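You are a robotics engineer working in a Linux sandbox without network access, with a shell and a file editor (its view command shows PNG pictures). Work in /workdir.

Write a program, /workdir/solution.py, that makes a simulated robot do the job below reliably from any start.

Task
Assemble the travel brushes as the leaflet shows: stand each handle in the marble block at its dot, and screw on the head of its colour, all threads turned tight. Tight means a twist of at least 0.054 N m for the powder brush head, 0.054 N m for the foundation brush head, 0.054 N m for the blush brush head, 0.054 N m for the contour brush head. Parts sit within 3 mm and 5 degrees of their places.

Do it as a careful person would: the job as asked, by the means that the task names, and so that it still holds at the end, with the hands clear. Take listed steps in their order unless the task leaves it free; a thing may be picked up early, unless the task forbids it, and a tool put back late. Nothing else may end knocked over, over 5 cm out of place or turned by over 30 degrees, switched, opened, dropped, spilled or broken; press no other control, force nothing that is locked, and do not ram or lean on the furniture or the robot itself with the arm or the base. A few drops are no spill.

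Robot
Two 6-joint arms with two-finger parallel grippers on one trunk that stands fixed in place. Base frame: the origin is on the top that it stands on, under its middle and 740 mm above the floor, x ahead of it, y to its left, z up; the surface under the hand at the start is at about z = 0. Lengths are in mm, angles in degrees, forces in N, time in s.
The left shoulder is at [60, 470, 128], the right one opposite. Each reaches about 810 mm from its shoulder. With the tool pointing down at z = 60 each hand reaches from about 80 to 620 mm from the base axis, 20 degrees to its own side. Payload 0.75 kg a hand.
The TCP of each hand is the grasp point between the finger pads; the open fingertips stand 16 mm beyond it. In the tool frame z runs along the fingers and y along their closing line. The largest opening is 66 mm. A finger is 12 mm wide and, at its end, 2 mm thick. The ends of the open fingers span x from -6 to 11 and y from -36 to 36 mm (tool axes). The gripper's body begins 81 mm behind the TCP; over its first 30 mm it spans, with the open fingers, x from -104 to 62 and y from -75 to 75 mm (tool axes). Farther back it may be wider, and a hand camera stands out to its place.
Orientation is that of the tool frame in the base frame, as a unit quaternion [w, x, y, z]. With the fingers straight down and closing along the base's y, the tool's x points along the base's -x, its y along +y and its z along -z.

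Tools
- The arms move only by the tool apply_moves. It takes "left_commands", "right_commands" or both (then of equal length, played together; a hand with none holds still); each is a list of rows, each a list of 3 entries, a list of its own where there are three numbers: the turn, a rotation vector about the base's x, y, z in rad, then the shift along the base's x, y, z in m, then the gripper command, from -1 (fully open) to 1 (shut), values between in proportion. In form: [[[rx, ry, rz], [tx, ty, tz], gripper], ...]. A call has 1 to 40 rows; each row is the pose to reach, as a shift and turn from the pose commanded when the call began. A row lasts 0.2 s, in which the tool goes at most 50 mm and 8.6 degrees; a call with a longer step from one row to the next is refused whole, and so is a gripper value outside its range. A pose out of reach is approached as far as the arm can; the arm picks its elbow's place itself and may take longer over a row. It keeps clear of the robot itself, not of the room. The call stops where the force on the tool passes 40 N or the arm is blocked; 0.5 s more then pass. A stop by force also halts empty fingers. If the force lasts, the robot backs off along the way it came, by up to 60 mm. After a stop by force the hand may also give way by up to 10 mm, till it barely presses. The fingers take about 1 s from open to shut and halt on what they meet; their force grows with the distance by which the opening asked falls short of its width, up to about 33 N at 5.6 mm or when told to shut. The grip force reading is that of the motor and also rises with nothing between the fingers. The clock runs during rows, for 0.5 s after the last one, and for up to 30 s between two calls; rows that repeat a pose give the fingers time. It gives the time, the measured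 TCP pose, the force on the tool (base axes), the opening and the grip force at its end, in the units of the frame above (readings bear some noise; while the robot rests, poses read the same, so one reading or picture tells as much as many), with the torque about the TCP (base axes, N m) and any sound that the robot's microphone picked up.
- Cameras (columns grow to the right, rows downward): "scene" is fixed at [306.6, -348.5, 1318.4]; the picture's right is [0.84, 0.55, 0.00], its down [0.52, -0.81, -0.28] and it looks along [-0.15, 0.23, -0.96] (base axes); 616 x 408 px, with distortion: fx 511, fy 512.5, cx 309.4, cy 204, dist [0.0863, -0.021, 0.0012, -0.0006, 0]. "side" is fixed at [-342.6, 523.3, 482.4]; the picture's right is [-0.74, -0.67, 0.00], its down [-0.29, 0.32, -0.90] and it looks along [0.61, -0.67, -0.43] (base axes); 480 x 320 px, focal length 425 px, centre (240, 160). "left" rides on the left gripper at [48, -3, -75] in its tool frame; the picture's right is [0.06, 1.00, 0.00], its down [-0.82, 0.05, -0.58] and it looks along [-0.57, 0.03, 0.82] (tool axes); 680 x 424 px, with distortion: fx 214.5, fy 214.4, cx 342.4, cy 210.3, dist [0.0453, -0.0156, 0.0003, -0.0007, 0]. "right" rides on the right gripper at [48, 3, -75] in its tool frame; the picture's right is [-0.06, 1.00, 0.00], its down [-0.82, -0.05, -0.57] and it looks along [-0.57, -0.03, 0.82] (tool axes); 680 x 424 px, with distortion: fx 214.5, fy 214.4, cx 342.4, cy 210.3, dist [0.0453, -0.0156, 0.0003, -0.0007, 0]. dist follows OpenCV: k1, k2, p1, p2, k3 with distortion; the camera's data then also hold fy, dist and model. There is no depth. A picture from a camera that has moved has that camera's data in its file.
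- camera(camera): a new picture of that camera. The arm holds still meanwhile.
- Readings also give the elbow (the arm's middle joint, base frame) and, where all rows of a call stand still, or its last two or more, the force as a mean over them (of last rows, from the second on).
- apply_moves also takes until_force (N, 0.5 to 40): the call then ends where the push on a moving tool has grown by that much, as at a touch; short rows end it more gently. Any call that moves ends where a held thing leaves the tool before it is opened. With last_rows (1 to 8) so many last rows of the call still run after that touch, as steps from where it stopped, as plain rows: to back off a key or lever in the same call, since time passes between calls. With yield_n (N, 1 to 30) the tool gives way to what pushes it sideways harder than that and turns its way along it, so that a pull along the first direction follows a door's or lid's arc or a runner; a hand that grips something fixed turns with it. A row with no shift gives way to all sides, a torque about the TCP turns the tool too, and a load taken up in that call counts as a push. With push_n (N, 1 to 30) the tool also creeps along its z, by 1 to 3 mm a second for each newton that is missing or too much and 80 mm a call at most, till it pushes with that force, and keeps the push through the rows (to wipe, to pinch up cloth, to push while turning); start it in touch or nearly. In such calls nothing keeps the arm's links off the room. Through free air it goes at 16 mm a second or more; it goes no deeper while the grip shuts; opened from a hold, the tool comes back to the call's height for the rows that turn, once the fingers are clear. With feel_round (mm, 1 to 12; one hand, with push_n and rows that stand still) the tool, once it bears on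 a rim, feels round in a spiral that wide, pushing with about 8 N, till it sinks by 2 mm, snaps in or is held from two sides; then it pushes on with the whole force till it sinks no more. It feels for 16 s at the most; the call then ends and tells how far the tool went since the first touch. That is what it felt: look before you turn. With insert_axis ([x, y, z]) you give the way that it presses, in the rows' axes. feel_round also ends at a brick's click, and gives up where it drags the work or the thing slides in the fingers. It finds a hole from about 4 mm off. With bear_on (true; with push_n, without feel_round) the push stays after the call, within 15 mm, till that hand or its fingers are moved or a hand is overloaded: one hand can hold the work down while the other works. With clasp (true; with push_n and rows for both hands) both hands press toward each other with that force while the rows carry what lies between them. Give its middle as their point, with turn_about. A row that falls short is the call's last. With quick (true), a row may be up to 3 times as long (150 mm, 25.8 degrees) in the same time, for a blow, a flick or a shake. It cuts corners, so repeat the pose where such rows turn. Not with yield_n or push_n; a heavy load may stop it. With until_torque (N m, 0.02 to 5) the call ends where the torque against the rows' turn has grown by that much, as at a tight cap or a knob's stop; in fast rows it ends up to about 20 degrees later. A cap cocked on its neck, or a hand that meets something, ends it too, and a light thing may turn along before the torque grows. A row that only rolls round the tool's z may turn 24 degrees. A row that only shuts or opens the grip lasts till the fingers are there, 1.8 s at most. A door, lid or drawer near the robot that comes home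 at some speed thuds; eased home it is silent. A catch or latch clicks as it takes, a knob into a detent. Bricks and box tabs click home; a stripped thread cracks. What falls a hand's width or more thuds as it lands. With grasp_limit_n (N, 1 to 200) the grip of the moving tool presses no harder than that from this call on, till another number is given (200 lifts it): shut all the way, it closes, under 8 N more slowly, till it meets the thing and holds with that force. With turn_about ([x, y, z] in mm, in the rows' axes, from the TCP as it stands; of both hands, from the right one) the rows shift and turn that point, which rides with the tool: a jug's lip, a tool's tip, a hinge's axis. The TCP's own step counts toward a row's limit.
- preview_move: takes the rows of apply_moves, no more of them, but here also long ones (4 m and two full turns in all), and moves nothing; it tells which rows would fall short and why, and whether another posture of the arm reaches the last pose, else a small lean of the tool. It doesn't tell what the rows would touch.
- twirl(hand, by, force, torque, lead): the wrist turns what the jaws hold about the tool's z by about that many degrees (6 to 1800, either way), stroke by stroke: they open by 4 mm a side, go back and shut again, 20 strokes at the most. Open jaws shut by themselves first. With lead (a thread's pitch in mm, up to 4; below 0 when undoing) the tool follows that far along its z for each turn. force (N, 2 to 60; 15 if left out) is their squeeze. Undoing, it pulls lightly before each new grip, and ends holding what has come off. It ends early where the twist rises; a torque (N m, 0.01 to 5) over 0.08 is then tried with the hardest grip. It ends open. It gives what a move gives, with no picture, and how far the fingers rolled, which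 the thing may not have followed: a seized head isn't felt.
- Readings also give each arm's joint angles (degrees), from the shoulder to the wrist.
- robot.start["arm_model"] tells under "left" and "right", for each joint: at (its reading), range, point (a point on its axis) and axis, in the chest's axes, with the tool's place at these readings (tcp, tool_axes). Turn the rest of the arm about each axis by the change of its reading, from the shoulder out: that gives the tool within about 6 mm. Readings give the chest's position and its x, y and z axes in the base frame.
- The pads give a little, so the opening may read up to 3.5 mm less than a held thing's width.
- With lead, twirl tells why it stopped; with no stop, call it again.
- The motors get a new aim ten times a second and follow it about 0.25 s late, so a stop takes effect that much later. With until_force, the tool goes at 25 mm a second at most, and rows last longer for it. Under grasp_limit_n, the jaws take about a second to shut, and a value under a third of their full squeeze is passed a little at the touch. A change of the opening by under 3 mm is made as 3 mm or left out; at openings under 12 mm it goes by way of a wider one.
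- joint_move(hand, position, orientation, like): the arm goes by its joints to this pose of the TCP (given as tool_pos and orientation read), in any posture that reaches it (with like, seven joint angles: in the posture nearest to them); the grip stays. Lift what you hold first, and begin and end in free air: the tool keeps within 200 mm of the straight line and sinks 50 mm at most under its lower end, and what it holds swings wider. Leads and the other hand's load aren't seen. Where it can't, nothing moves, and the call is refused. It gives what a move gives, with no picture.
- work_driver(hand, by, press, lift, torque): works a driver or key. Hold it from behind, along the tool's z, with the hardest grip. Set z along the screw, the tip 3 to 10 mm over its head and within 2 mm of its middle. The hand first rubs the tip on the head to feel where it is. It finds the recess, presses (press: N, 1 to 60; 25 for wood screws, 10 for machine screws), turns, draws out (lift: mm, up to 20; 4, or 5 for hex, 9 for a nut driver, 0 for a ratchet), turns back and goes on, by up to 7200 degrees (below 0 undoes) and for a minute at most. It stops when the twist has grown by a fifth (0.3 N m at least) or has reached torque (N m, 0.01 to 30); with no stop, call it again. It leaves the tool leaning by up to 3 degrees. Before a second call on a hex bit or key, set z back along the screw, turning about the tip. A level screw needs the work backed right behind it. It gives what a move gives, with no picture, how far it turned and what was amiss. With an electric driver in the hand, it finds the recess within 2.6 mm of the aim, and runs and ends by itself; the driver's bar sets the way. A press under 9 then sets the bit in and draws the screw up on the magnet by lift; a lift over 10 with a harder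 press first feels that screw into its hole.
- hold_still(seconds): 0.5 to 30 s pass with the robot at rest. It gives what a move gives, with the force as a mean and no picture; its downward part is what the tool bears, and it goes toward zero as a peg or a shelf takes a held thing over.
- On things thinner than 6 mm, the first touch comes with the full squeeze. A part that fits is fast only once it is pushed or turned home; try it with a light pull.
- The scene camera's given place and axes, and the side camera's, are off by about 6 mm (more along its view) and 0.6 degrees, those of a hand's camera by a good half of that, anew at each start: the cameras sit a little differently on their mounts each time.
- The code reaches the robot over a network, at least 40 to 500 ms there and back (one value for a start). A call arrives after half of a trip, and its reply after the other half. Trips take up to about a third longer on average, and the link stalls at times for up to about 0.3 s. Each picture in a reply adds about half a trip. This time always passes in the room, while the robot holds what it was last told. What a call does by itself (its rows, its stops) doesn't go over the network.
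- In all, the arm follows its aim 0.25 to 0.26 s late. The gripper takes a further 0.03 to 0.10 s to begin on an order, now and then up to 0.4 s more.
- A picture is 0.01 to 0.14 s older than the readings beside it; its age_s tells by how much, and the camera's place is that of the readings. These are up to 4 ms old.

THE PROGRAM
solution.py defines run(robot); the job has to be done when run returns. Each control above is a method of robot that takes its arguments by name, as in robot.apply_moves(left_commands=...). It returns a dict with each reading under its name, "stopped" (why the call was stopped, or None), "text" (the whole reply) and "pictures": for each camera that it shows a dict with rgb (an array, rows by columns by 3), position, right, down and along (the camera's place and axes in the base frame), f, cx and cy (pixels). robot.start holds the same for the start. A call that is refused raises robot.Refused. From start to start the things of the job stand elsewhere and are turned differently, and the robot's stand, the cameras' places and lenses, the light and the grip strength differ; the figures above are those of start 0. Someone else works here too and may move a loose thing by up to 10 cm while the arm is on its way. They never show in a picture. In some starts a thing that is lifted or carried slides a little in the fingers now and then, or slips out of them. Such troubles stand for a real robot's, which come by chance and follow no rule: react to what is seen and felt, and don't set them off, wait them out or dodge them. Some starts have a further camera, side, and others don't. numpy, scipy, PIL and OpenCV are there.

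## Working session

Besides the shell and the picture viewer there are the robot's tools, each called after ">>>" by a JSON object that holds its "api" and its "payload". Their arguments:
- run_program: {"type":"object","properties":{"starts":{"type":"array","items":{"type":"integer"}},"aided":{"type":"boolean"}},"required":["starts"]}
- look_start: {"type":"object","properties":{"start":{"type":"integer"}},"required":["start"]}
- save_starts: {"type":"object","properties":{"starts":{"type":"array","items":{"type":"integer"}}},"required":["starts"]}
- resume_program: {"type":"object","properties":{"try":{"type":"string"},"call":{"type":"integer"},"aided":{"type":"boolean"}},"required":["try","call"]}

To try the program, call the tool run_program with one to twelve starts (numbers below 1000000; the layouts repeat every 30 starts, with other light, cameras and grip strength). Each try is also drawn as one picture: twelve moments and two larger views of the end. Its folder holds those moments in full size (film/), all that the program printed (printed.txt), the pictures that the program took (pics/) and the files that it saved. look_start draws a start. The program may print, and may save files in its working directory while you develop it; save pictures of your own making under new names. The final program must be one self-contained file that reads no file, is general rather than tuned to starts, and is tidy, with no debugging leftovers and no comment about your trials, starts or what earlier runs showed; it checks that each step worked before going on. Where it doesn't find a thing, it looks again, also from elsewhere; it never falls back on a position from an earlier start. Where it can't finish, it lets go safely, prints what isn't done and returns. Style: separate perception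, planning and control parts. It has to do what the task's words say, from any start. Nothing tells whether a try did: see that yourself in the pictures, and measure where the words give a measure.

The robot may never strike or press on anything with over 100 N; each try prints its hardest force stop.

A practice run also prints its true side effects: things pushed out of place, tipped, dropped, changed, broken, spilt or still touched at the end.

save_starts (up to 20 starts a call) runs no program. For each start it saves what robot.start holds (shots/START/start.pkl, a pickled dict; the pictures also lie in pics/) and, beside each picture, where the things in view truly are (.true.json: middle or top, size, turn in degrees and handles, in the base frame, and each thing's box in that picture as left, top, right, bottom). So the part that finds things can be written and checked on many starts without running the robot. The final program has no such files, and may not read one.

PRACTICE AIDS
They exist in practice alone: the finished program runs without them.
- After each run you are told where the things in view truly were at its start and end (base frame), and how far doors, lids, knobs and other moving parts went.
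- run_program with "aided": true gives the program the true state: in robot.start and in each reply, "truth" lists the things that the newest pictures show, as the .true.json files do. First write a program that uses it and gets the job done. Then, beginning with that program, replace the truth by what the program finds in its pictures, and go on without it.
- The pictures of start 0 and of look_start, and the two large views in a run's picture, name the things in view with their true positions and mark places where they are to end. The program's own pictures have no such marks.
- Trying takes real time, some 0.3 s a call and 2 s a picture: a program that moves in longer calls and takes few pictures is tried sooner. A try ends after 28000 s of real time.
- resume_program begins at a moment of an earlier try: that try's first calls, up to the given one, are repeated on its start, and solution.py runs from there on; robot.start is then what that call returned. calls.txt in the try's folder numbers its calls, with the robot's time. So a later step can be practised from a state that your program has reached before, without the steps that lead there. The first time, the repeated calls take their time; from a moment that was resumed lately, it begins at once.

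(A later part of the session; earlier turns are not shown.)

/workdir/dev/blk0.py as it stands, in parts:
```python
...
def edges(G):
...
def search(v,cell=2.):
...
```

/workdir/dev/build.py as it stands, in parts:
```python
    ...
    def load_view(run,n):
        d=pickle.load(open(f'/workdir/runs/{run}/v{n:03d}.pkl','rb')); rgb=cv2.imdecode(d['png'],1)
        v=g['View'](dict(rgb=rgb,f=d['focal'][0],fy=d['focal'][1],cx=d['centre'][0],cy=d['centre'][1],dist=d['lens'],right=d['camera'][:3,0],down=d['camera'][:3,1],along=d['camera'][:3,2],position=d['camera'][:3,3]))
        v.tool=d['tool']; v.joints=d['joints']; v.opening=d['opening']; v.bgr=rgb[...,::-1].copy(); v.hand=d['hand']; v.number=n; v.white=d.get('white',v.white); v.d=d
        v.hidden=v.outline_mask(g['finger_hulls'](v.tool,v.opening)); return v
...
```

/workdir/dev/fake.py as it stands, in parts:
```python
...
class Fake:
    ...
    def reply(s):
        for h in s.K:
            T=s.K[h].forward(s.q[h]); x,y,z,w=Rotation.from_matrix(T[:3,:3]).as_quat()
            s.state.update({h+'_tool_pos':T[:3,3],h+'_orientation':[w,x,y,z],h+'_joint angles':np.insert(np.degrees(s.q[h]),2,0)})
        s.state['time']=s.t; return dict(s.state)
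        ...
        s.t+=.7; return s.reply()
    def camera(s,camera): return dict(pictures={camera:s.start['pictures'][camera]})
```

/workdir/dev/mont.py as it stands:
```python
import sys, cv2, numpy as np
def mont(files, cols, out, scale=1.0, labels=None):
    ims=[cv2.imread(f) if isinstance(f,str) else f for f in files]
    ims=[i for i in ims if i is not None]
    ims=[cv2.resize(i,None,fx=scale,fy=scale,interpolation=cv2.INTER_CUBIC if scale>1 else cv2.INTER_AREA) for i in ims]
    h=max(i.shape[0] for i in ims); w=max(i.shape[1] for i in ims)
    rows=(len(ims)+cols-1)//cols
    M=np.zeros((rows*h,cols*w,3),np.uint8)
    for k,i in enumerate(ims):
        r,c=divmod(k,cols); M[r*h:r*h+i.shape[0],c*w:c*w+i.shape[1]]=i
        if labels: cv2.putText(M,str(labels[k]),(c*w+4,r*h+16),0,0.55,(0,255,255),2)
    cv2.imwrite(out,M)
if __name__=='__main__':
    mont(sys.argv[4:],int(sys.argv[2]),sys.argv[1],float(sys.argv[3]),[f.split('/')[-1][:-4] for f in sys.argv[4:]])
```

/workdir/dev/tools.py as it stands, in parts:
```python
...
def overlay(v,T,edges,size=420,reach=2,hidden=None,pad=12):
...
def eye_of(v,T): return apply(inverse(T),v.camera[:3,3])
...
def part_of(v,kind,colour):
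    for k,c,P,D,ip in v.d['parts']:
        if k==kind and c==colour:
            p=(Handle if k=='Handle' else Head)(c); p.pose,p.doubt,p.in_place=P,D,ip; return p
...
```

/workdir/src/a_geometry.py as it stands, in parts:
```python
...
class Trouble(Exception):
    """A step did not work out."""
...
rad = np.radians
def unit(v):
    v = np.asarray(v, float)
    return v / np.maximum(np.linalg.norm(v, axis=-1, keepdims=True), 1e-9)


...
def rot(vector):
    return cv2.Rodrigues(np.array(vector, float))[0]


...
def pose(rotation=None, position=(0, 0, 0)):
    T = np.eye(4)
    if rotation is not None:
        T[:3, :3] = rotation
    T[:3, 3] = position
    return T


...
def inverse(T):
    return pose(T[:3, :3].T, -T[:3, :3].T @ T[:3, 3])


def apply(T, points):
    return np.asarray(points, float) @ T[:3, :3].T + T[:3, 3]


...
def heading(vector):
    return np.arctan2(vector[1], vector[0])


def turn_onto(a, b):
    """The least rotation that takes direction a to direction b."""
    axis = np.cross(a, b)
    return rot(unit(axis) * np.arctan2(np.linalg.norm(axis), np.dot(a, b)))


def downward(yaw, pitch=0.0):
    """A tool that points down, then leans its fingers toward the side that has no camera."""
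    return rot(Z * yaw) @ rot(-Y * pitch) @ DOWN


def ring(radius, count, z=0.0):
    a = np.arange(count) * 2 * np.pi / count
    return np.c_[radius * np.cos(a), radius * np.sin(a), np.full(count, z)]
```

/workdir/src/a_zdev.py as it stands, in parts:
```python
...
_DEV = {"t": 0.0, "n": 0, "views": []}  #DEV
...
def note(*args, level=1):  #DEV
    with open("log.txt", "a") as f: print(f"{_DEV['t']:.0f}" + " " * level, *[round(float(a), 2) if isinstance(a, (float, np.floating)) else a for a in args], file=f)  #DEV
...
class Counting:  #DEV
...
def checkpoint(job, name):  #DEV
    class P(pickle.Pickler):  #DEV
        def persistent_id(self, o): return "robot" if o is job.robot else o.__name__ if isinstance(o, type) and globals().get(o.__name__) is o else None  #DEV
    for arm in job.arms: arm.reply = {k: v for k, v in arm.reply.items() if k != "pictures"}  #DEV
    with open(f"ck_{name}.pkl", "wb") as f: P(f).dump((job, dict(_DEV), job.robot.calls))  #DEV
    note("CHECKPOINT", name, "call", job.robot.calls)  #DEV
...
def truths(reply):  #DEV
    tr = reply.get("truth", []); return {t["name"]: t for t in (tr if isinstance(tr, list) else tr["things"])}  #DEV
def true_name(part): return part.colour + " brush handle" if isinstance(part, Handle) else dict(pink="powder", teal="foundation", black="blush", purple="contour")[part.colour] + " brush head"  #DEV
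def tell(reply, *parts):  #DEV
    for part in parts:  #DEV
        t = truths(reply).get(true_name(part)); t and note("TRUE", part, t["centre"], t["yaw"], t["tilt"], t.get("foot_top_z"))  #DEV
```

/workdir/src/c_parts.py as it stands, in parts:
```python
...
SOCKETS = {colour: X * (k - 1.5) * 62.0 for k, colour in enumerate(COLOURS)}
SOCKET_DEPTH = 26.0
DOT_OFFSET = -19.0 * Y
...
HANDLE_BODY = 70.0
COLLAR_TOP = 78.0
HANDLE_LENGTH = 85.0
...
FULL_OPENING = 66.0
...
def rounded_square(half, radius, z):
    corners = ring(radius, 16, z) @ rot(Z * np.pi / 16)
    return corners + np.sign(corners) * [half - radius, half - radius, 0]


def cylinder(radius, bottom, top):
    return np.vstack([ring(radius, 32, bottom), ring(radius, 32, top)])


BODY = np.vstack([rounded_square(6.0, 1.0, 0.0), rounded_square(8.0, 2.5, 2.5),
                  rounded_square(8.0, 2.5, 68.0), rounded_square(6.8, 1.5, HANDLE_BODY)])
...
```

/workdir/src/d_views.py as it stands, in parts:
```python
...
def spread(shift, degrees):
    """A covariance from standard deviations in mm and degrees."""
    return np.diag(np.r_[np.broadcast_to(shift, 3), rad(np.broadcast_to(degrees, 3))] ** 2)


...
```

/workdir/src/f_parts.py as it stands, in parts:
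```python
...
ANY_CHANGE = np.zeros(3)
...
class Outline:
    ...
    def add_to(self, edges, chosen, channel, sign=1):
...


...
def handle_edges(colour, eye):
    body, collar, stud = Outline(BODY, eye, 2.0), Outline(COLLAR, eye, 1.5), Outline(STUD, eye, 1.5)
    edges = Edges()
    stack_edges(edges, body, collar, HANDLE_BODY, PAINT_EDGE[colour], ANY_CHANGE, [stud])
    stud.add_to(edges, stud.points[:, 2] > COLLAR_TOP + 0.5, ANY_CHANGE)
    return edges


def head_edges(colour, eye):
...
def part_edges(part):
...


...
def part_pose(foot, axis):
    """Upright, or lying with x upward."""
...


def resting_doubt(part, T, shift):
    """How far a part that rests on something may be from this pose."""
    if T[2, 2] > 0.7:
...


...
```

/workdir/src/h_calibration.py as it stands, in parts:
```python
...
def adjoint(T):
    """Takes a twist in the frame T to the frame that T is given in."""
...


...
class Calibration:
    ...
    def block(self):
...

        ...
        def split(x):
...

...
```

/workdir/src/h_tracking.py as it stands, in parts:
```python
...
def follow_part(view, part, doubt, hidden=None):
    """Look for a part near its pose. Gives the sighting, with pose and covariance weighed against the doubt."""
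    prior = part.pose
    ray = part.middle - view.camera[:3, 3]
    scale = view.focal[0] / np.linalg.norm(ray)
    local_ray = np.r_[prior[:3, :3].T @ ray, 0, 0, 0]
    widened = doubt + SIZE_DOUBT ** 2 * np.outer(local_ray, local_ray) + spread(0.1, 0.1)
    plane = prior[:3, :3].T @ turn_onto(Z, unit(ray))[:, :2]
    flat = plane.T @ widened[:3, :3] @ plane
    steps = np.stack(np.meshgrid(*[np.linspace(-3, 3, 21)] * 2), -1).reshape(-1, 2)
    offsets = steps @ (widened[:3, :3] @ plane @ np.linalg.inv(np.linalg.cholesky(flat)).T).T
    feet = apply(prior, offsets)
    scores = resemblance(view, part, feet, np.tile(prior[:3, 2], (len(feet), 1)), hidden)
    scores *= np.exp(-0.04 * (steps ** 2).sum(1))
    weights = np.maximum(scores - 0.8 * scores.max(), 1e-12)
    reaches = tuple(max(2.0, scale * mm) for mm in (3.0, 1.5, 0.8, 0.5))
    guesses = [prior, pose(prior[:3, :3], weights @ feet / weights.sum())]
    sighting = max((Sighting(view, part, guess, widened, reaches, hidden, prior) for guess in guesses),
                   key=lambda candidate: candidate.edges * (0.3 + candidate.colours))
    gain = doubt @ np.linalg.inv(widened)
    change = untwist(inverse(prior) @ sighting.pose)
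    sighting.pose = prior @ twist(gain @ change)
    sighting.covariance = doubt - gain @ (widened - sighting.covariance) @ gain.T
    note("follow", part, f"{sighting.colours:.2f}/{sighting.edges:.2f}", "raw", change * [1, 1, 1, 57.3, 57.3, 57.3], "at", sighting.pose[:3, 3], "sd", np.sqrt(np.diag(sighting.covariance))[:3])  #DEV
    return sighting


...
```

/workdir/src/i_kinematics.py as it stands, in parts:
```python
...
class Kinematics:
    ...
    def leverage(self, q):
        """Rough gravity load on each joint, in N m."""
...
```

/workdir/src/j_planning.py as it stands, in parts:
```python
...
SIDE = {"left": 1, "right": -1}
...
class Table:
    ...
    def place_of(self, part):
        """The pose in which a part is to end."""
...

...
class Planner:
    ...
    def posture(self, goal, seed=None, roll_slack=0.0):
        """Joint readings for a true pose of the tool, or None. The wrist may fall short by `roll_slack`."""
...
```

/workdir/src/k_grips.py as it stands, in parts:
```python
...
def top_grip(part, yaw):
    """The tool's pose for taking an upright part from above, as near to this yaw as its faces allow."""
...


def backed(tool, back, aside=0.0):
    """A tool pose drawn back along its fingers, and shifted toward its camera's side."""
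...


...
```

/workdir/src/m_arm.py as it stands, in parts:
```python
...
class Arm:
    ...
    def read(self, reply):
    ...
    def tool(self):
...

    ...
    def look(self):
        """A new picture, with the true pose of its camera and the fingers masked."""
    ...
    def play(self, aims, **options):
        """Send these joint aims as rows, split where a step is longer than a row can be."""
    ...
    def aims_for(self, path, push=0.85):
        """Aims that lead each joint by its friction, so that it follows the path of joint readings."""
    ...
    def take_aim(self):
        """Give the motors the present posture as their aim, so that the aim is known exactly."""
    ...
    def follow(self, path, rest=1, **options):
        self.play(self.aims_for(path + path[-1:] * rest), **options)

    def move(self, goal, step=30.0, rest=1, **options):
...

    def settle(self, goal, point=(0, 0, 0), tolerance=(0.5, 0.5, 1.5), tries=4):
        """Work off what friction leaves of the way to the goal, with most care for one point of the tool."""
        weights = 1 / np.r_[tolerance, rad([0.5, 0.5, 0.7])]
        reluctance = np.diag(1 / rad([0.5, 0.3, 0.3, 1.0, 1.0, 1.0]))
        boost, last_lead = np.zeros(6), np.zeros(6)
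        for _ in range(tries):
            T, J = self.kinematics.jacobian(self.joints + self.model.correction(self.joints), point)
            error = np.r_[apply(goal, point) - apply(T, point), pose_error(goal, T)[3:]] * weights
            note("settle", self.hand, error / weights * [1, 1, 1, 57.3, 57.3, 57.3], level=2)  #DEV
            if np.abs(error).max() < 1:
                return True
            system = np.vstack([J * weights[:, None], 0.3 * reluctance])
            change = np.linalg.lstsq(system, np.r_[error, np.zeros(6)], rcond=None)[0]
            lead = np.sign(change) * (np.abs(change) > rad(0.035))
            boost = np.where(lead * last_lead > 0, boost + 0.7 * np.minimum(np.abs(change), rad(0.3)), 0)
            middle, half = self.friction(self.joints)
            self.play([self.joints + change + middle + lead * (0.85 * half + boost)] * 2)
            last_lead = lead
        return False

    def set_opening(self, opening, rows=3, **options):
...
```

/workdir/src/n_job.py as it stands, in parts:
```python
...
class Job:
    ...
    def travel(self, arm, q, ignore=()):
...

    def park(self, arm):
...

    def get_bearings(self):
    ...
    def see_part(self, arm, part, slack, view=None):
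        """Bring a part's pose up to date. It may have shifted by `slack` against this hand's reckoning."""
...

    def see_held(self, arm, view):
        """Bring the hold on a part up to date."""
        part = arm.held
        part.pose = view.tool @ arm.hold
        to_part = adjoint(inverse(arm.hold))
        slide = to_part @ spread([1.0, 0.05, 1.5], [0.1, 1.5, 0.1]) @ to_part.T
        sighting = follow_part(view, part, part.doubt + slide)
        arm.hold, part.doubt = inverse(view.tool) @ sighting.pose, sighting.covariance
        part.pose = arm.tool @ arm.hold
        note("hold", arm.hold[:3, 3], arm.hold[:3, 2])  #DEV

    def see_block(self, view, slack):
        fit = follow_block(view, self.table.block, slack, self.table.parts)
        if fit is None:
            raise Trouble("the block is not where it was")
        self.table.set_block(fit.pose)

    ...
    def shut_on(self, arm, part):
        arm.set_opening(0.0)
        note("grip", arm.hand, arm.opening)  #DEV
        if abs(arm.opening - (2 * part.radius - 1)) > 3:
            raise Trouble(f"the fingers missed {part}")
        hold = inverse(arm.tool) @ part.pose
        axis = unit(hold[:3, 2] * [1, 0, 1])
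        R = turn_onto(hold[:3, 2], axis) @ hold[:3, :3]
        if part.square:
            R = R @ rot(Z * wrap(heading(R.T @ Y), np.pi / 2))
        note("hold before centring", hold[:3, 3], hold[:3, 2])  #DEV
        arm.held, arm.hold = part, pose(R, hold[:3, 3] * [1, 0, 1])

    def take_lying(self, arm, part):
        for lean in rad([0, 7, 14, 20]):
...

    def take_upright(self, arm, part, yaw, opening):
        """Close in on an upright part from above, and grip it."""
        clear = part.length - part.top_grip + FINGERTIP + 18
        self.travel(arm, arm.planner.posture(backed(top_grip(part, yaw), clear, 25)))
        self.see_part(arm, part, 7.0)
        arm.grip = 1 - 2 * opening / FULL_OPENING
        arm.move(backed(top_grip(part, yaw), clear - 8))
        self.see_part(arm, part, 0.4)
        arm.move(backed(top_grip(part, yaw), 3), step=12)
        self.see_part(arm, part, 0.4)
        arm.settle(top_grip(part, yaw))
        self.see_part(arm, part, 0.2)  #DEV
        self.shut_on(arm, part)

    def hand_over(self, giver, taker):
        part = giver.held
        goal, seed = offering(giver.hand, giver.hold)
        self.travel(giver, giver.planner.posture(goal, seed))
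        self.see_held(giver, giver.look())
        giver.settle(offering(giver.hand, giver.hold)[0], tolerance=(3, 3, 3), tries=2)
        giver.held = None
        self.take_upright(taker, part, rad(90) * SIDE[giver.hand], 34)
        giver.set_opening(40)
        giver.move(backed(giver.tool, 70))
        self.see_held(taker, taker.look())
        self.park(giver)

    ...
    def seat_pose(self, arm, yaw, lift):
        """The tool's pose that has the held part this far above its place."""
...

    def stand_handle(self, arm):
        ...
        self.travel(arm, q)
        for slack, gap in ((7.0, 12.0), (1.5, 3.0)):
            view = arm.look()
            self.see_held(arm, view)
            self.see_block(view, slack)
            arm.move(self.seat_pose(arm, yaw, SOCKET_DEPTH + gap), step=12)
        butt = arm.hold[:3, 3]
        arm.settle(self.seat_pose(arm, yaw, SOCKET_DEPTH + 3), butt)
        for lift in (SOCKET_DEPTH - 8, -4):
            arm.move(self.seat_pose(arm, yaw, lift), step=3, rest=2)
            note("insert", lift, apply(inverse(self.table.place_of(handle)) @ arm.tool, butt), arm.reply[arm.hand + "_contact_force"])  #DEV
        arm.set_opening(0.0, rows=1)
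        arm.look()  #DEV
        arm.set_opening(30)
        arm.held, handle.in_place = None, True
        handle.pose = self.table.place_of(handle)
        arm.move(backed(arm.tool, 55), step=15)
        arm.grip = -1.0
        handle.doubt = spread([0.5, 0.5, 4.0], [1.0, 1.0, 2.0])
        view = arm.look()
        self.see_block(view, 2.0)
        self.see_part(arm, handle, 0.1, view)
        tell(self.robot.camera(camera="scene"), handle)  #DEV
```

```bash
cd /workdir && cat > dev/ed.py <<'E'
def sub(f,a,b):
    f='/workdir/'+f; s=open(f).read(); assert s.count(a)==1,(f,a,s.count(a)); open(f,'w').write(s.replace(a,b))
def between(f,a,b,new):
    f='/workdir/'+f; s=open(f).read(); i=s.index(a); j=s.index(b,i) if b else len(s); open(f,'w').write(s[:i]+new+s[j:])
E
python3 - <<'E'
import sys; sys.path.insert(0,'dev')
from ed import *
sub('src/c_parts.py','SOCKET_DEPTH = 26.0','SOCKET_DEPTH = 27.7')
between('src/c_parts.py','BODY = np.vstack','BAND = ','''BODY = np.vstack([rounded_square(5.3, 1.0, 0.0), rounded_square(7.85, 2.8, 3.4),
                  rounded_square(7.85, 2.8, 67.9), rounded_square(6.7, 1.5, HANDLE_BODY)])
COLLAR = cylinder(7.75, HANDLE_BODY, COLLAR_TOP)
STUD = np.vstack([cylinder(3.65, COLLAR_TOP, HANDLE_LENGTH - 1.4), ring(2.3, 32, HANDLE_LENGTH)])
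''')
sub('src/f_parts.py','''    stud.add_to(edges, stud.points[:, 2] > COLLAR_TOP + 0.5, ANY_CHANGE)
    return edges''','''    stud.add_to(edges, stud.points[:, 2] > COLLAR_TOP + 0.5, ANY_CHANGE)
    mirroring = np.abs(unit(edges.points - eye)[:, 2]) > 0.8
    edges.channel[mirroring] = ANY_CHANGE
    return edges''')
sub('src/h_tracking.py','''    reaches = tuple(max(2.0, scale * mm) for mm in (3.0, 1.5, 0.8, 0.5))
''','''    reach = min(3.0, 2 * np.sqrt(np.trace(flat)))
    reaches = tuple(max(2.0, scale * reach * share) for share in (1.0, 0.5, 0.25, 0.0))
''')
between('src/n_job.py','    def see_held','    def see_block','''    def see_held(self, arm, view):
        """Bring the hold on a part up to date. It counts as unchanged unless a slide fits clearly better."""
        part = arm.held
        part.pose = view.tool @ arm.hold
        to_part = adjoint(inverse(arm.hold))
        still, slid = (follow_part(view, part, part.doubt + to_part @ slack @ to_part.T)
                       for slack in (spread(0.05, 0.05), spread([2.0, 0.05, 3.0], [0.1, 2.5, 0.1])))
        sighting = slid if slid.edges > still.edges + 0.12 else still
        arm.hold, part.doubt = inverse(view.tool) @ sighting.pose, sighting.covariance
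        part.pose = arm.tool @ arm.hold
        note("hold", "SLID" * (sighting is slid), arm.hold[:3, 3], arm.hold[:3, 2] * 57.3)  #DEV

''')
sub('src/n_job.py','''        arm.held, arm.hold = part, pose(R, hold[:3, 3] * [1, 0, 1])
''','''        arm.held, arm.hold = part, pose(R, hold[:3, 3] * [1, 0, 1])
        part.doubt = part.doubt + spread(0.3, 0.3)
''')
between('src/n_job.py','    def take_upright','    def hand_over','''    def take_upright(self, arm, part, yaw, opening, stations):
        """Close in on an upright part by way of these stations, and grip it from above."""
        self.travel(arm, arm.planner.posture(backed(top_grip(part, yaw), *stations[0])))
        self.see_part(arm, part, 7.0)
        arm.grip = 1 - 2 * opening / FULL_OPENING
        for station in stations[1:]:
            arm.move(backed(top_grip(part, yaw), *station), step=15)
            self.see_part(arm, part, 0.4)
        arm.move(top_grip(part, yaw), step=12)
        self.see_part(arm, part, 0.3)
        arm.settle(top_grip(part, yaw), tolerance=(0.6, 0.6, 2.0))
        self.shut_on(arm, part)

''')
sub('src/n_job.py','''rad(90) * SIDE[giver.hand], 34)''','''rad(90) * SIDE[giver.hand], 44, [(15, 70), (3, 32)])''')
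between('src/n_job.py','''        for lift in (SOCKET_DEPTH - 8, -4):''','''        arm.set_opening(0.0, rows=1)''','''        for lift in (SOCKET_DEPTH - 10, -3):
            arm.move(self.seat_pose(arm, yaw, lift), step=3, rest=2)
            at = apply(inverse(self.table.place_of(handle)) @ arm.tool, butt)
            note("insert", lift, at, arm.reply[arm.hand + "_contact_force"])  #DEV
            if at[2] > max(lift, 0) + 6:
                arm.look()  #DEV
                raise Trouble(f"{handle} does not go into its socket")
''')
sub('src/n_job.py','''        handle.doubt = spread([0.5, 0.5, 4.0], [1.0, 1.0, 2.0])''','''        handle.doubt = spread([0.5, 0.5, 0.5], [0.5, 0.5, 2.0])''')
open('src/n_job.py','a').write('''
    def over_stud(self, arm, yaw, gap, aside=0.0):
        """The tool's pose that has the held head this far above the tip of its handle's stud."""
        tip = apply(self.table.handles[arm.held.colour].pose, Z * HANDLE_LENGTH)
        up = self.table.block[:3, 2]
        R = turn_onto(Z, up) @ downward(yaw)
        R = turn_onto(R @ arm.hold[:3, 2], up) @ R
        return pose(R, tip + up * gap + R @ (X * aside - arm.hold[:3, 3]))

    def set_head(self, arm):
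        head = arm.held
        handle = self.table.handles[head.colour]
        for turn in rad([90, -90]):
            yaw = heading(self.table.block[:3, 0]) + turn
            q = arm.planner.posture(self.over_stud(arm, yaw, 40))
            if q is not None and abs(q[5]) < rad(165):
                break
        self.travel(arm, q)
        for slack, station in ((7.0, (12, -14)), (1.5, (4, 0))):
            view = arm.look()
            self.see_held(arm, view)
            self.see_block(view, slack)
            handle.doubt = spread([0.6, 0.6, 0.3], [0.4, 0.4, 2.0])
            self.see_part(arm, handle, 0.1, view)
            arm.move(self.over_stud(arm, yaw, *station), step=12)
        arm.settle(self.over_stud(arm, yaw, 3), arm.hold[:3, 3])
        return yaw
''')
sub('src/m_arm.py','''        self.play(self.aims_for(path + path[-1:] * rest), **options)''','''        before = self.joints  #DEV
        self.play(self.aims_for(path + path[-1:] * rest), **options)
        record(self, "follow", before, path)  #DEV''')
sub('src/m_arm.py','''            self.play([self.joints + change + middle + lead * (0.85 * half + boost)] * 2)
''','''            before = self.joints  #DEV
            self.play([self.joints + change + middle + lead * (0.85 * half + boost)] * 2)
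            record(self, "settle", before, [before + change])  #DEV
''')
open('src/a_zdev.py','a').write('''def record(arm, kind, before, path):  #DEV
    with open("moves.pkl", "ab") as f: pickle.dump(dict(hand=arm.hand, kind=kind, t=_DEV["t"], before=before, path=path[-3:], count=len(path), aim=arm.aim, reached=arm.joints, load=arm.kinematics.leverage(arm.joints)), f)  #DEV
''')
E
cat > dev/exp4.py <<'E'
def from_truth(job):
    T=truths(job.robot.start)
    for p in job.table.parts:
        t=T[true_name(p)]; c=np.array(t['centre'])
        if isinstance(p,Handle):
            h=rot(Z*rad(t['yaw']+90))@X; p.pose=part_pose(c-h*42.5,h)
        else: p.pose=part_pose(np.r_[c[:2],4.],Z)
        p.doubt=resting_doubt(p,p.pose,2.0)
def state(job,R,head,tag,look=True):
    h=job.table.handles[head.colour]
    note(tag,'foot',apply(inverse(h.pose)@R.tool,R.hold[:3,3])-Z*78,'j6',np.degrees(R.joints[5]),'lag',np.degrees(R.aim-R.joints),'F',R.reply['right_contact_force'],'M',R.reply['right_torque'],R.opening)
    if look:
        r=job.robot.camera(camera='right'); tell(r,head,h)
def run(robot):
    job=Job(Counting(robot)); job.get_bearings(); from_truth(job); checkpoint(job,'bearings')
    L,R=job.arms
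    for c,h in job.table.handles.items():
        note('=====',c); job.take_lying(L,h); job.hand_over(L,R); job.stand_handle(R); job.park(R); checkpoint(job,c)
    for c,head in job.table.heads.items():
        note('===== head',c)
        job.take_upright(R,head,rad(30),48,[(62,50),(50,0)]); R.move(backed(R.tool,70)); job.see_held(R,R.look())
        yaw=job.set_head(R); checkpoint(job,'head_'+c); state(job,R,head,'hover')
        R.move(job.over_stud(R,yaw,-6),step=2,rest=2); state(job,R,head,'pressed'); R.look()
        if c=='purple':
            for stroke in range(6):
                for k in range(4):
                    q=R.joints.copy(); R.play([R.aim+rad([0,0,0,0,0,15])*i for i in(1,2,3,3)]); state(job,R,head,'turn',k==3)
                R.grip=1-2*30/66; R.play([R.aim]*2); R.play([R.aim-rad([0,0,0,0,0,180])]); R.grip=1.; R.play([R.aim]*3)
            R.set_opening(34)
        else:
            for k in range(7 if c=='teal' else 2):
                r=job.robot.twirl(hand='right',lead=1.25,**dict(teal=dict(by=360),pink=dict(by=1800,torque=.07),black=dict(by=1800,torque=.15))[c]); R.read(r)
                note('TWIRL',r['stopped'],'|',' '.join(l for l in r['text'].split('\n') if not l.startswith(('left_','right_','chest','truth')))[:500],[k for k in r if not k.startswith(('left','right'))] if k==0 else ''); state(job,R,head,'twirled'); R.look()
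                if r['stopped']: break
            R.grip=1-2*34/66; R.take_aim()
        R.held=None; head.in_place=True; R.move(backed(R.tool,65),step=15); R.grip=-1.; R.look(); state(job,R,head,'left')
    job.park(R)
E
python3 dev/build.py dev/exp4.py; sed -i 's/^    def camera(s,camera)/    def twirl(s,**k): return dict(s.reply(),stopped="x",text="")\n&/' dev/fake.py; python3 dev/t_fake.py dev/exp4.py 9 | tail -3
```

```text
gap right the purple head 11 [ 36. -14. 147.   0.  47.   6.]
gap right the black head 11 [ 43.   4. 127.   0.  49.  13.]
9 sim 429 cpu 6
```

>>> {"api": "run_program", "payload": {"starts": [9,20,7], "aided": true}}

```text
start 9: the program crashed; ended at 236 s after 112 calls; force stops 0; side effects: br pink is still touched; br pink does not stay where it was left; picture: runs/011_start9/film.png
truly, at the start (base frame, mm): marble block middle [217.0, -24.0, 18.0], turned 20.0 degrees; pink brush handle middle [217.0, 183.0, 19.0], turned -86.0 degrees; teal brush handle middle [211.0, 273.0, 19.0], turned -86.0 degrees; black brush handle middle [220.0, 138.0, 19.0], turned -86.0 degrees; purple brush handle middle [214.0, 228.0, 19.0], turned -86.0 degrees; powder brush head middle [294.0, -343.0, 33.0], turned -83.0 degrees; foundation brush head middle [215.0, -272.0, 30.0], turned -83.0 degrees; blush brush head middle [285.0, -263.0, 29.0], turned -83.0 degrees; contour brush head middle [225.0, -351.0, 26.0], turned -83.0 degrees; brush head tray middle [255.0, -307.0, 6.0], turned -83.0 degrees; leaflet middle [503.0, -71.0, 133.0], turned -90.0 degrees; handle tray middle [217.0, 205.0, 6.0], turned -86.0 degrees; lilac pyjama shorts middle [289.0, 474.0, 34.0], its own corners (two of the hem, then the upper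 outer ends) [[279.0, 428.0, 1.0], [408.0, 437.0, 1.0], [407.0, 542.0, 5.0], [259.0, 567.0, 2.0]], the middle of its top edge [365.0, 494.0, 1.0], 18% lying open
truly, at the end (base frame, mm): marble block middle [217.0, -24.0, 18.0], turned 20.0 degrees; pink brush handle middle [130.0, -53.0, 60.0], turned -160.0 degrees; teal brush handle middle [188.0, -35.0, 51.0], turned -160.0 degrees; black brush handle middle [220.0, 138.0, 19.0], turned -86.0 degrees; purple brush handle middle [214.0, 228.0, 19.0], turned -86.0 degrees; powder brush head middle [294.0, -343.0, 33.0], turned -83.0 degrees; foundation brush head middle [215.0, -272.0, 30.0], turned -83.0 degrees; blush brush head middle [285.0, -263.0, 29.0], turned -83.0 degrees; contour brush head middle [225.0, -351.0, 26.0], turned -83.0 degrees; lilac pyjama shorts middle [289.0, 474.0, 34.0], its own corners (two of the hem, then the upper outer ends) [[279.0, 428.0, 1.0], [408.0, 437.0, 1.0], [407.0, 542.0, 5.0], [259.0, 567.0, 2.0]], the middle of its top edge [365.0, 494.0, 1.0], 18% lying open; handle tray middle [217.0, 205.0, 6.0], turned -86.0 degrees; brush head tray middle [255.0, -307.0, 6.0], turned -83.0 degrees; leaflet middle [503.0, -71.0, 133.0], turned -90.0 degrees
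Traceback (most recent call last):
  File "solution.py", line 1634, in run
    note('=====',c); job.take_lying(L,h); job.hand_over(L,R); job.stand_handle(R); job.park(R); checkpoint(job,c)
                                                              ~~~~~~~~~~~~~~~~^^^
  File "solution.py", line 1575, in stand_handle
    raise Trouble(f"{handle} does not go into its socket")
<run_path>.Trouble: the pink handle does not go into its socket

start 20: the program crashed; ended at 112 s after 68 calls; force stops 0; side effects: br teal is still touched; picture: runs/011_start20/film.png
truly, at the start (base frame, mm): marble block middle [209.0, -31.0, 18.0], turned 16.0 degrees; pink brush handle middle [197.0, 183.0, 19.0], turned -121.0 degrees; teal brush handle middle [243.0, 260.0, 19.0], turned -121.0 degrees; black brush handle middle [173.0, 144.0, 19.0], turned -121.0 degrees; purple brush handle middle [220.0, 221.0, 19.0], turned -121.0 degrees; powder brush head middle [291.0, -310.0, 33.0], turned -83.0 degrees; foundation brush head middle [211.0, -240.0, 30.0], turned -83.0 degrees; blush brush head middle [280.0, -231.0, 29.0], turned -83.0 degrees; contour brush head middle [221.0, -319.0, 26.0], turned -83.0 degrees; handle tray middle [210.0, 201.0, 6.0], turned -121.0 degrees; leaflet middle [476.0, -81.0, 133.0], turned -98.0 degrees; brush head tray middle [251.0, -275.0, 6.0], turned -83.0 degrees; lilac pyjama shorts middle [289.0, 474.0, 34.0], its own corners (two of the hem, then the upper outer ends) [[279.0, 428.0, 1.0], [408.0, 437.0, 1.0], [407.0, 541.0, 5.0], [259.0, 567.0, 2.0]], the middle of its top edge [365.0, 494.0, 1.0], 18% lying open
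truly, at the end (base frame, mm): marble block middle [209.0, -31.0, 18.0], turned 16.0 degrees; pink brush handle middle [197.0, 183.0, 19.0], turned -121.0 degrees; teal brush handle middle [179.0, -34.0, 79.0], turned -164.0 degrees; black brush handle middle [173.0, 144.0, 19.0], turned -121.0 degrees; purple brush handle middle [220.0, 221.0, 19.0], turned -121.0 degrees; powder brush head middle [291.0, -310.0, 33.0], turned -83.0 degrees; foundation brush head middle [211.0, -240.0, 30.0], turned -83.0 degrees; blush brush head middle [280.0, -231.0, 29.0], turned -83.0 degrees; contour brush head middle [221.0, -319.0, 26.0], turned -83.0 degrees; lilac pyjama shorts middle [289.0, 474.0, 34.0], its own corners (two of the hem, then the upper outer ends) [[279.0, 428.0, 1.0], [408.0, 437.0, 1.0], [407.0, 541.0, 5.0], [259.0, 567.0, 2.0]], the middle of its top edge [365.0, 494.0, 1.0], 18% lying open; handle tray middle [210.0, 201.0, 6.0], turned -121.0 degrees; brush head tray middle [251.0, -275.0, 6.0], turned -83.0 degrees; leaflet middle [476.0, -81.0, 133.0], turned -98.0 degrees
Traceback (most recent call last):
  File "solution.py", line 1634, in run
    note('=====',c); job.take_lying(L,h); job.hand_over(L,R); job.stand_handle(R); job.park(R); checkpoint(job,c)
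                                                              ~~~~~~~~~~~~~~~~^^^
  File "solution.py", line 1575, in stand_handle
    raise Trouble(f"{handle} does not go into its socket")
<run_path>.Trouble: the teal handle does not go into its socket

start 7: the program crashed; ended at 237 s after 131 calls; force stops 0; side effects: br purple is still touched; picture: runs/011_start7/film.png
truly, at the start (base frame, mm): marble block middle [227.0, -28.0, 18.0], turned -174.0 degrees; pink brush handle middle [209.0, 185.0, 19.0], turned -86.0 degrees; teal brush handle middle [203.0, 275.0, 19.0], turned -86.0 degrees; black brush handle middle [212.0, 140.0, 19.0], turned -86.0 degrees; purple brush handle middle [206.0, 230.0, 19.0], turned -86.0 degrees; powder brush head middle [296.0, -328.0, 33.0], turned -94.0 degrees; foundation brush head middle [232.0, -244.0, 30.0], turned -94.0 degrees; blush brush head middle [301.0, -248.0, 29.0], turned -94.0 degrees; contour brush head middle [226.0, -324.0, 26.0], turned -94.0 degrees; leaflet middle [504.0, -28.0, 133.0], turned -101.0 degrees; brush head tray middle [264.0, -286.0, 6.0], turned -94.0 degrees; handle tray middle [209.0, 207.0, 6.0], turned -86.0 degrees; lilac pyjama shorts middle [289.0, 474.0, 34.0], its own corners (two of the hem, then the upper outer ends) [[279.0, 428.0, 1.0], [408.0, 437.0, 1.0], [407.0, 541.0, 5.0], [259.0, 567.0, 2.0]], the middle of its top edge [365.0, 494.0, 1.0], 18% lying open
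truly, at the end (base frame, mm): marble block middle [227.0, -28.0, 18.0], turned -174.0 degrees; pink brush handle middle [319.0, -17.0, 51.0], turned 6.0 degrees; teal brush handle middle [258.0, -24.0, 51.0], turned 6.0 degrees; black brush handle middle [212.0, 140.0, 19.0], turned -86.0 degrees; purple brush handle middle [237.0, -97.0, 244.0], turned 179.0 degrees; powder brush head middle [296.0, -328.0, 33.0], turned -94.0 degrees; foundation brush head middle [232.0, -244.0, 30.0], turned -94.0 degrees; blush brush head middle [301.0, -248.0, 29.0], turned -94.0 degrees; contour brush head middle [226.0, -324.0, 26.0], turned -94.0 degrees; leaflet middle [504.0, -28.0, 133.0], turned -101.0 degrees; brush head tray middle [264.0, -286.0, 6.0], turned -94.0 degrees; handle tray middle [209.0, 207.0, 6.0], turned -86.0 degrees
Traceback (most recent call last):
  File "solution.py", line 1634, in run
    note('=====',c); job.take_lying(L,h); job.hand_over(L,R); job.stand_handle(R); job.park(R); checkpoint(job,c)
                                          ~~~~~~~~~~~~~^^^^^
  File "solution.py", line 1540, in hand_over
    self.take_upright(taker, part, rad(90) * SIDE[giver.hand], 44, [(15, 70), (3, 32)])
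    ~~~~~~~~~~~~~~~~~^^^^^^^^^^^^^^^^^^^^^^^^^^^^^^^^^^^^^^^^^^^^^^^^^^^^^^^^^^^^^^^^^^
  File "solution.py", line 1527, in take_upright
    self.see_part(arm, part, 0.4)
    ~~~~~~~~~~~~~^^^^^^^^^^^^^^^^
  File "solution.py", line 1463, in see_part
    raise Trouble(f"{part} is not where it was")
<run_path>.Trouble: the purple handle is not where it was
```

```bash
cd /workdir && for s in 20 9 7; do echo "--- $s"; grep -vE "route|lean" runs/011_start$s/log.txt | tail -$([ $s = 7 ] && echo 9 || echo 32) | sed 's/the [a-z]* handle//; s/array//g; s/  */ /g' | cut -c1-130; done
```

```text
--- 20
86 hold [-21.75 0.08 10.34] [57.29 -0.17 -0.79]
86 settle left [ 0.56 1.44 1.71 0.04 -0.33 0.13]
89 view 17 right [ 239.97 -159.81 277.5 ] 66.0
89 follow 0.88/0.72 raw [-1.7 1.27 -0.79 0.15 -0.57 -0.33] at [238.02 -93.06 197.43] sd [2.24 0.28 2.12]
90 view 18 right [ 237.71 -126.57 263.78] 43.9
90 follow 0.88/0.79 raw [ 0.09 -0.18 0.29 0.08 -0.28 -0.05] at [238.2 -92.89 197.61] sd [1.2 0.22 1.38]
92 view 19 right [239.17 -95.11 261.08] 43.9
92 follow 0.71/0.78 raw [-0.44 0. 1.37 0.13 -0.26 -0.06] at [238.25 -92.71 197.84] sd [0.6 0.18 0.96]
92 settle right [-0.16 1.25 -0.19 0.2 0.19 -0.27]
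93 settle right [ 0.3 0.36 -0.29 0.02 0.2 0.05]
94 grip right 15.0
94 hold before centring [-0.01 -0.09 63.5 ] [-0. -0. -1.]
96 view 20 right [238.87 -93.9 261.57] 15.0
96 follow 0.62/0.76 raw [ 0.12 0.16 0.85 0.19 -0.01 0.1 ] at [238.45 -92.25 198.29] sd [0.52 0.19 0.9 ]
96 follow 0.62/0.80 raw [ 0.15 0.18 1.11 0.18 -0.2 0.11] at [238.42 -92.34 198.83] sd [0.85 0.2 1.55]
96 hold [-0.44 0.12 63.3 ] [ -0.02 -0.18 -57.3 ]
104 view 21 right [175.13 -38.69 146.74] 15.0
104 follow 0.82/0.92 raw [-0.04 0. 0.24 -0.04 0.02 0.13] at [175.33 -37.86 83.49] sd [0.46 0.15 0.82]
104 follow 0.82/0.92 raw [ 0. -0. 0.23 -0.03 0.02 0.13] at [175.33 -37.86 83.6 ] sd [0.81 0.16 1.48]
104 hold [-0.48 0.11 63.25] [ -0.02 -0.15 -57.3 ]
104 block (169, 0.88, ([ 0.21, -0.29, -0.2 , -0.95, 0.1 , 0.03]), ([205.24, -33.07, 35.8 ]))
105 view 22 right [175.65 -37.98 112.8 ] 15.0
105 follow 0.74/0.84 raw [-0.41 0.09 0.65 0.05 0.02 0.09] at [175.94 -38.21 49.63] sd [0.43 0.14 0.76]
105 follow 0.74/0.84 raw [-0.44 0.09 0.54 0.06 0.11 0.09] at [175.97 -38.38 49.76] sd [0.8 0.15 1.45]
105 hold [-0.39 0.15 63.17] [ -0.04 -0.19 -57.3 ]
105 block (151, 0.83, ([-0.29, -0.21, 0.23, 0.18, 0.17, -0.02]), ([205.02, -33.34, 36.03]))
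106 settle right [-0.4 -3.23 -1.97 -0.28 0.13 0.29]
108 settle right [ 0.09 -2.11 -1.86 -0.08 -0.01 -0.18]
108 settle right [-0.32 -1.84 -2.1 -0.07 0.06 0.08]
109 settle right [-0.75 -0.53 -0.71 0.05 -0.13 0.16]
112 insert 17.7 [ 1.76 4.98 28.33] [-0.2, 4.3, 20.9]
112 view 23 right [175.87 -36.71 99.86] 15.0
--- 9
196 view 29 right [ 240.39 -161.22 280.24] 65.9
196 follow 0.92/0.88 raw [-2.56 1.24 -1.66 0.33 -0.05 0.02] at [239.92 -94.52 199.39] sd [2.24 0.21 2.05]
199 view 30 right [ 241.39 -126.16 265.61] 44.1
199 follow 0.94/0.80 raw [-0.02 0.07 -0.46 0.1 -0.62 -0.11] at [239.84 -95.47 200.07] sd [1.17 0.2 1.33]
202 view 31 right [240.86 -97.34 263.19] 44.1
202 follow 0.77/0.73 raw [ 0.3 -0.13 -0.85 0.12 -0.04 0.12] at [239.95 -95.65 200.1 ] sd [0.61 0.18 0.94]
202 settle right [-0.38 1.42 -0.28 -0.06 0.02 0.03]
204 settle right [-0.87 -0.46 -0.97 -0.38 0.18 0. ]
205 settle right [ 0.13 0.58 0.9 0.1 -0.08 -0.01]
207 grip right 14.8
207 hold before centring [-1.84 -0.23 62.44] [ 0.01 0. -1. ]
210 view 32 right [241.09 -97.53 263.51] 14.8
210 follow 0.69/0.69 raw [ 0.67 0.14 -1.72 -0.03 -0.1 0.04] at [240.55 -95.58 200.69] sd [0.54 0.2 0.88]
210 follow 0.69/0.67 raw [ 0.56 0.15 -1.77 -0.02 0.01 0.06] at [240.54 -95.25 199.79] sd [0.89 0.2 1.55]
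210 hold [-1.81 0.15 62.83] [ 0.4 0.03 -57.3 ]
219 view 33 right [125.19 -58.34 146.58] 14.8
219 follow 0.82/0.69 raw [ 1.06 -0.06 -1.7 -0.01 -0. 0.01] at [124.63 -57.39 83.42] sd [0.48 0.17 0.81]
219 follow 0.79/0.63 raw [-0.6 0.04 -1.79 0.07 1.33 0.05] at [124.96 -58.57 82.56] sd [0.86 0.2 1.53]
219 hold [-2.08 0.13 63.13] [ 0.42 0.04 -57.3 ]
219 block (143, 0.87, ([-0.55, -0.03, -1.39, -0.25, -0.01, -0.05]), ([213.18, -27.62, 34.9 ]))
222 view 34 right [126.29 -58.82 111.79] 14.8
222 follow 0.86/0.76 raw [ 0.78 -0.09 -1.35 -0.04 0.01 -0.02] at [126.05 -58.02 48.42] sd [0.43 0.15 0.75]
222 follow 0.86/0.76 raw [ 0.83 -0.09 -1.46 -0.04 0.05 -0.01] at [125.95 -57.7 47.8 ] sd [0.84 0.16 1.52]
222 hold [-2.23 0.07 63.33] [ 0.42 0.07 -57.3 ]
222 block (125, 0.83, ([ 0.48, -0.92, 0.3 , 0.13, -0. , -0.02]), ([213.95, -28.32, 35.21]))
224 settle right [ 0.76 -1.74 -1.33 -0.13 0.09 0.19]
225 settle right [ 0.23 -1.5 -1.15 -0.08 0.14 0.2 ]
227 settle right [-0.76 -1.1 -1.08 -0.02 0.12 0.23]
228 settle right [ 1.02 -0.66 -0.06 -0.02 -0.29 -0.21]
232 insert 17.7 [ 0.46 2.86 19.71] [0.2, 2.1, 6.4]
235 insert -3 [1.33 3.64 7.38] [-0.3, -2.3, 17.1]
235 view 35 right [126.61 -58.08 78.05] 15.2
--- 7
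230 follow 0.50/0.34 raw [-2.67 0.18 -0.89 0.18 -0.63 0.05] at [239.7 -91.88 199.76] sd [1.06 0.19 0.29]
230 follow 0.52/0.43 raw [-1.72 0.35 -0.87 -0.04 -6.9 0.22] at [239.6 -91.31 199.65] sd [1.73 0.19 0.4 ]
230 hold [-26.9 0.13 16.3 ] [56.8 -0.62 7.51]
230 settle left [ 0.81 1.29 0.01 -0.52 0.07 0.23]
232 settle left [-0.64 0.08 0.03 -0.06 0.07 -0.05]
235 view 41 right [ 241.44 -160.98 279.22] 65.9
235 follow 0.07/0.41 raw [ 8. 1.79 -3.86 1.72 -0.26 -0.35] at [238.85 -83.18 197.11] sd [2.69 0.27 2.12]
237 view 42 right [ 240.64 -117.13 263.37] 44.2
237 follow 0.01/0.28 raw [-2.34 0.66 1.65 -0.3 0.3 0.44] at [238.27 -84.97 198.13] sd [1.22 0.25 1.4 ]
```

```bash
cd /workdir && cat >> dev/tools.py <<'E'
import re
def followed(run):
    """(view number, kind, colour) of each follow in a run's log"""
    out=[];n=None
    for l in open(f'/workdir/runs/{run}/log.txt'):
        m=re.search(r'view (\d+)',l); n=int(m[1]) if m else n
        m=re.search(r'follow the (\w+) (\w+)',l)
        if m and (n,m[2].capitalize(),m[1]) not in out: out.append((n,m[2].capitalize(),m[1]))
    return out
def show_fits(items,cols=6,size=280):
    """the pose as it stood at the next view, drawn on each view"""
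    ims=[];lab=[]
    for run,n in items:
        v=load_view(run,n); k,c=[f[1:] for f in followed(run) if f[0]==n][-1]
        try: w=load_view(run,n+1)
        except FileNotFoundError: w=v
        p=part_of(w,k,c)
        if c in v.d['held'] and k.lower() in v.d['held']: p.pose=v.tool@inverse(w.tool)@p.pose if w.hand==v.hand else part_of(v,k,c).pose
        ims.append(overlay(v,p.pose,part_edges(p)(eye_of(v,p.pose)),size)); lab.append(n)
    mont(ims,cols,'/workdir/view/m.png',1,lab)
E
python3 - <<'E'
import sys; sys.path.insert(0,'dev')
from tools import *
a=[f[0] for f in followed('011_start9')]; b=[f[0] for f in followed('011_start7')]
show_fits([('011_start20',n) for n in range(17,23)]+[('011_start9',n) for n in a[-6:]]+[('011_start7',n) for n in b[-6:]])
E
```

```text
(no output)
```

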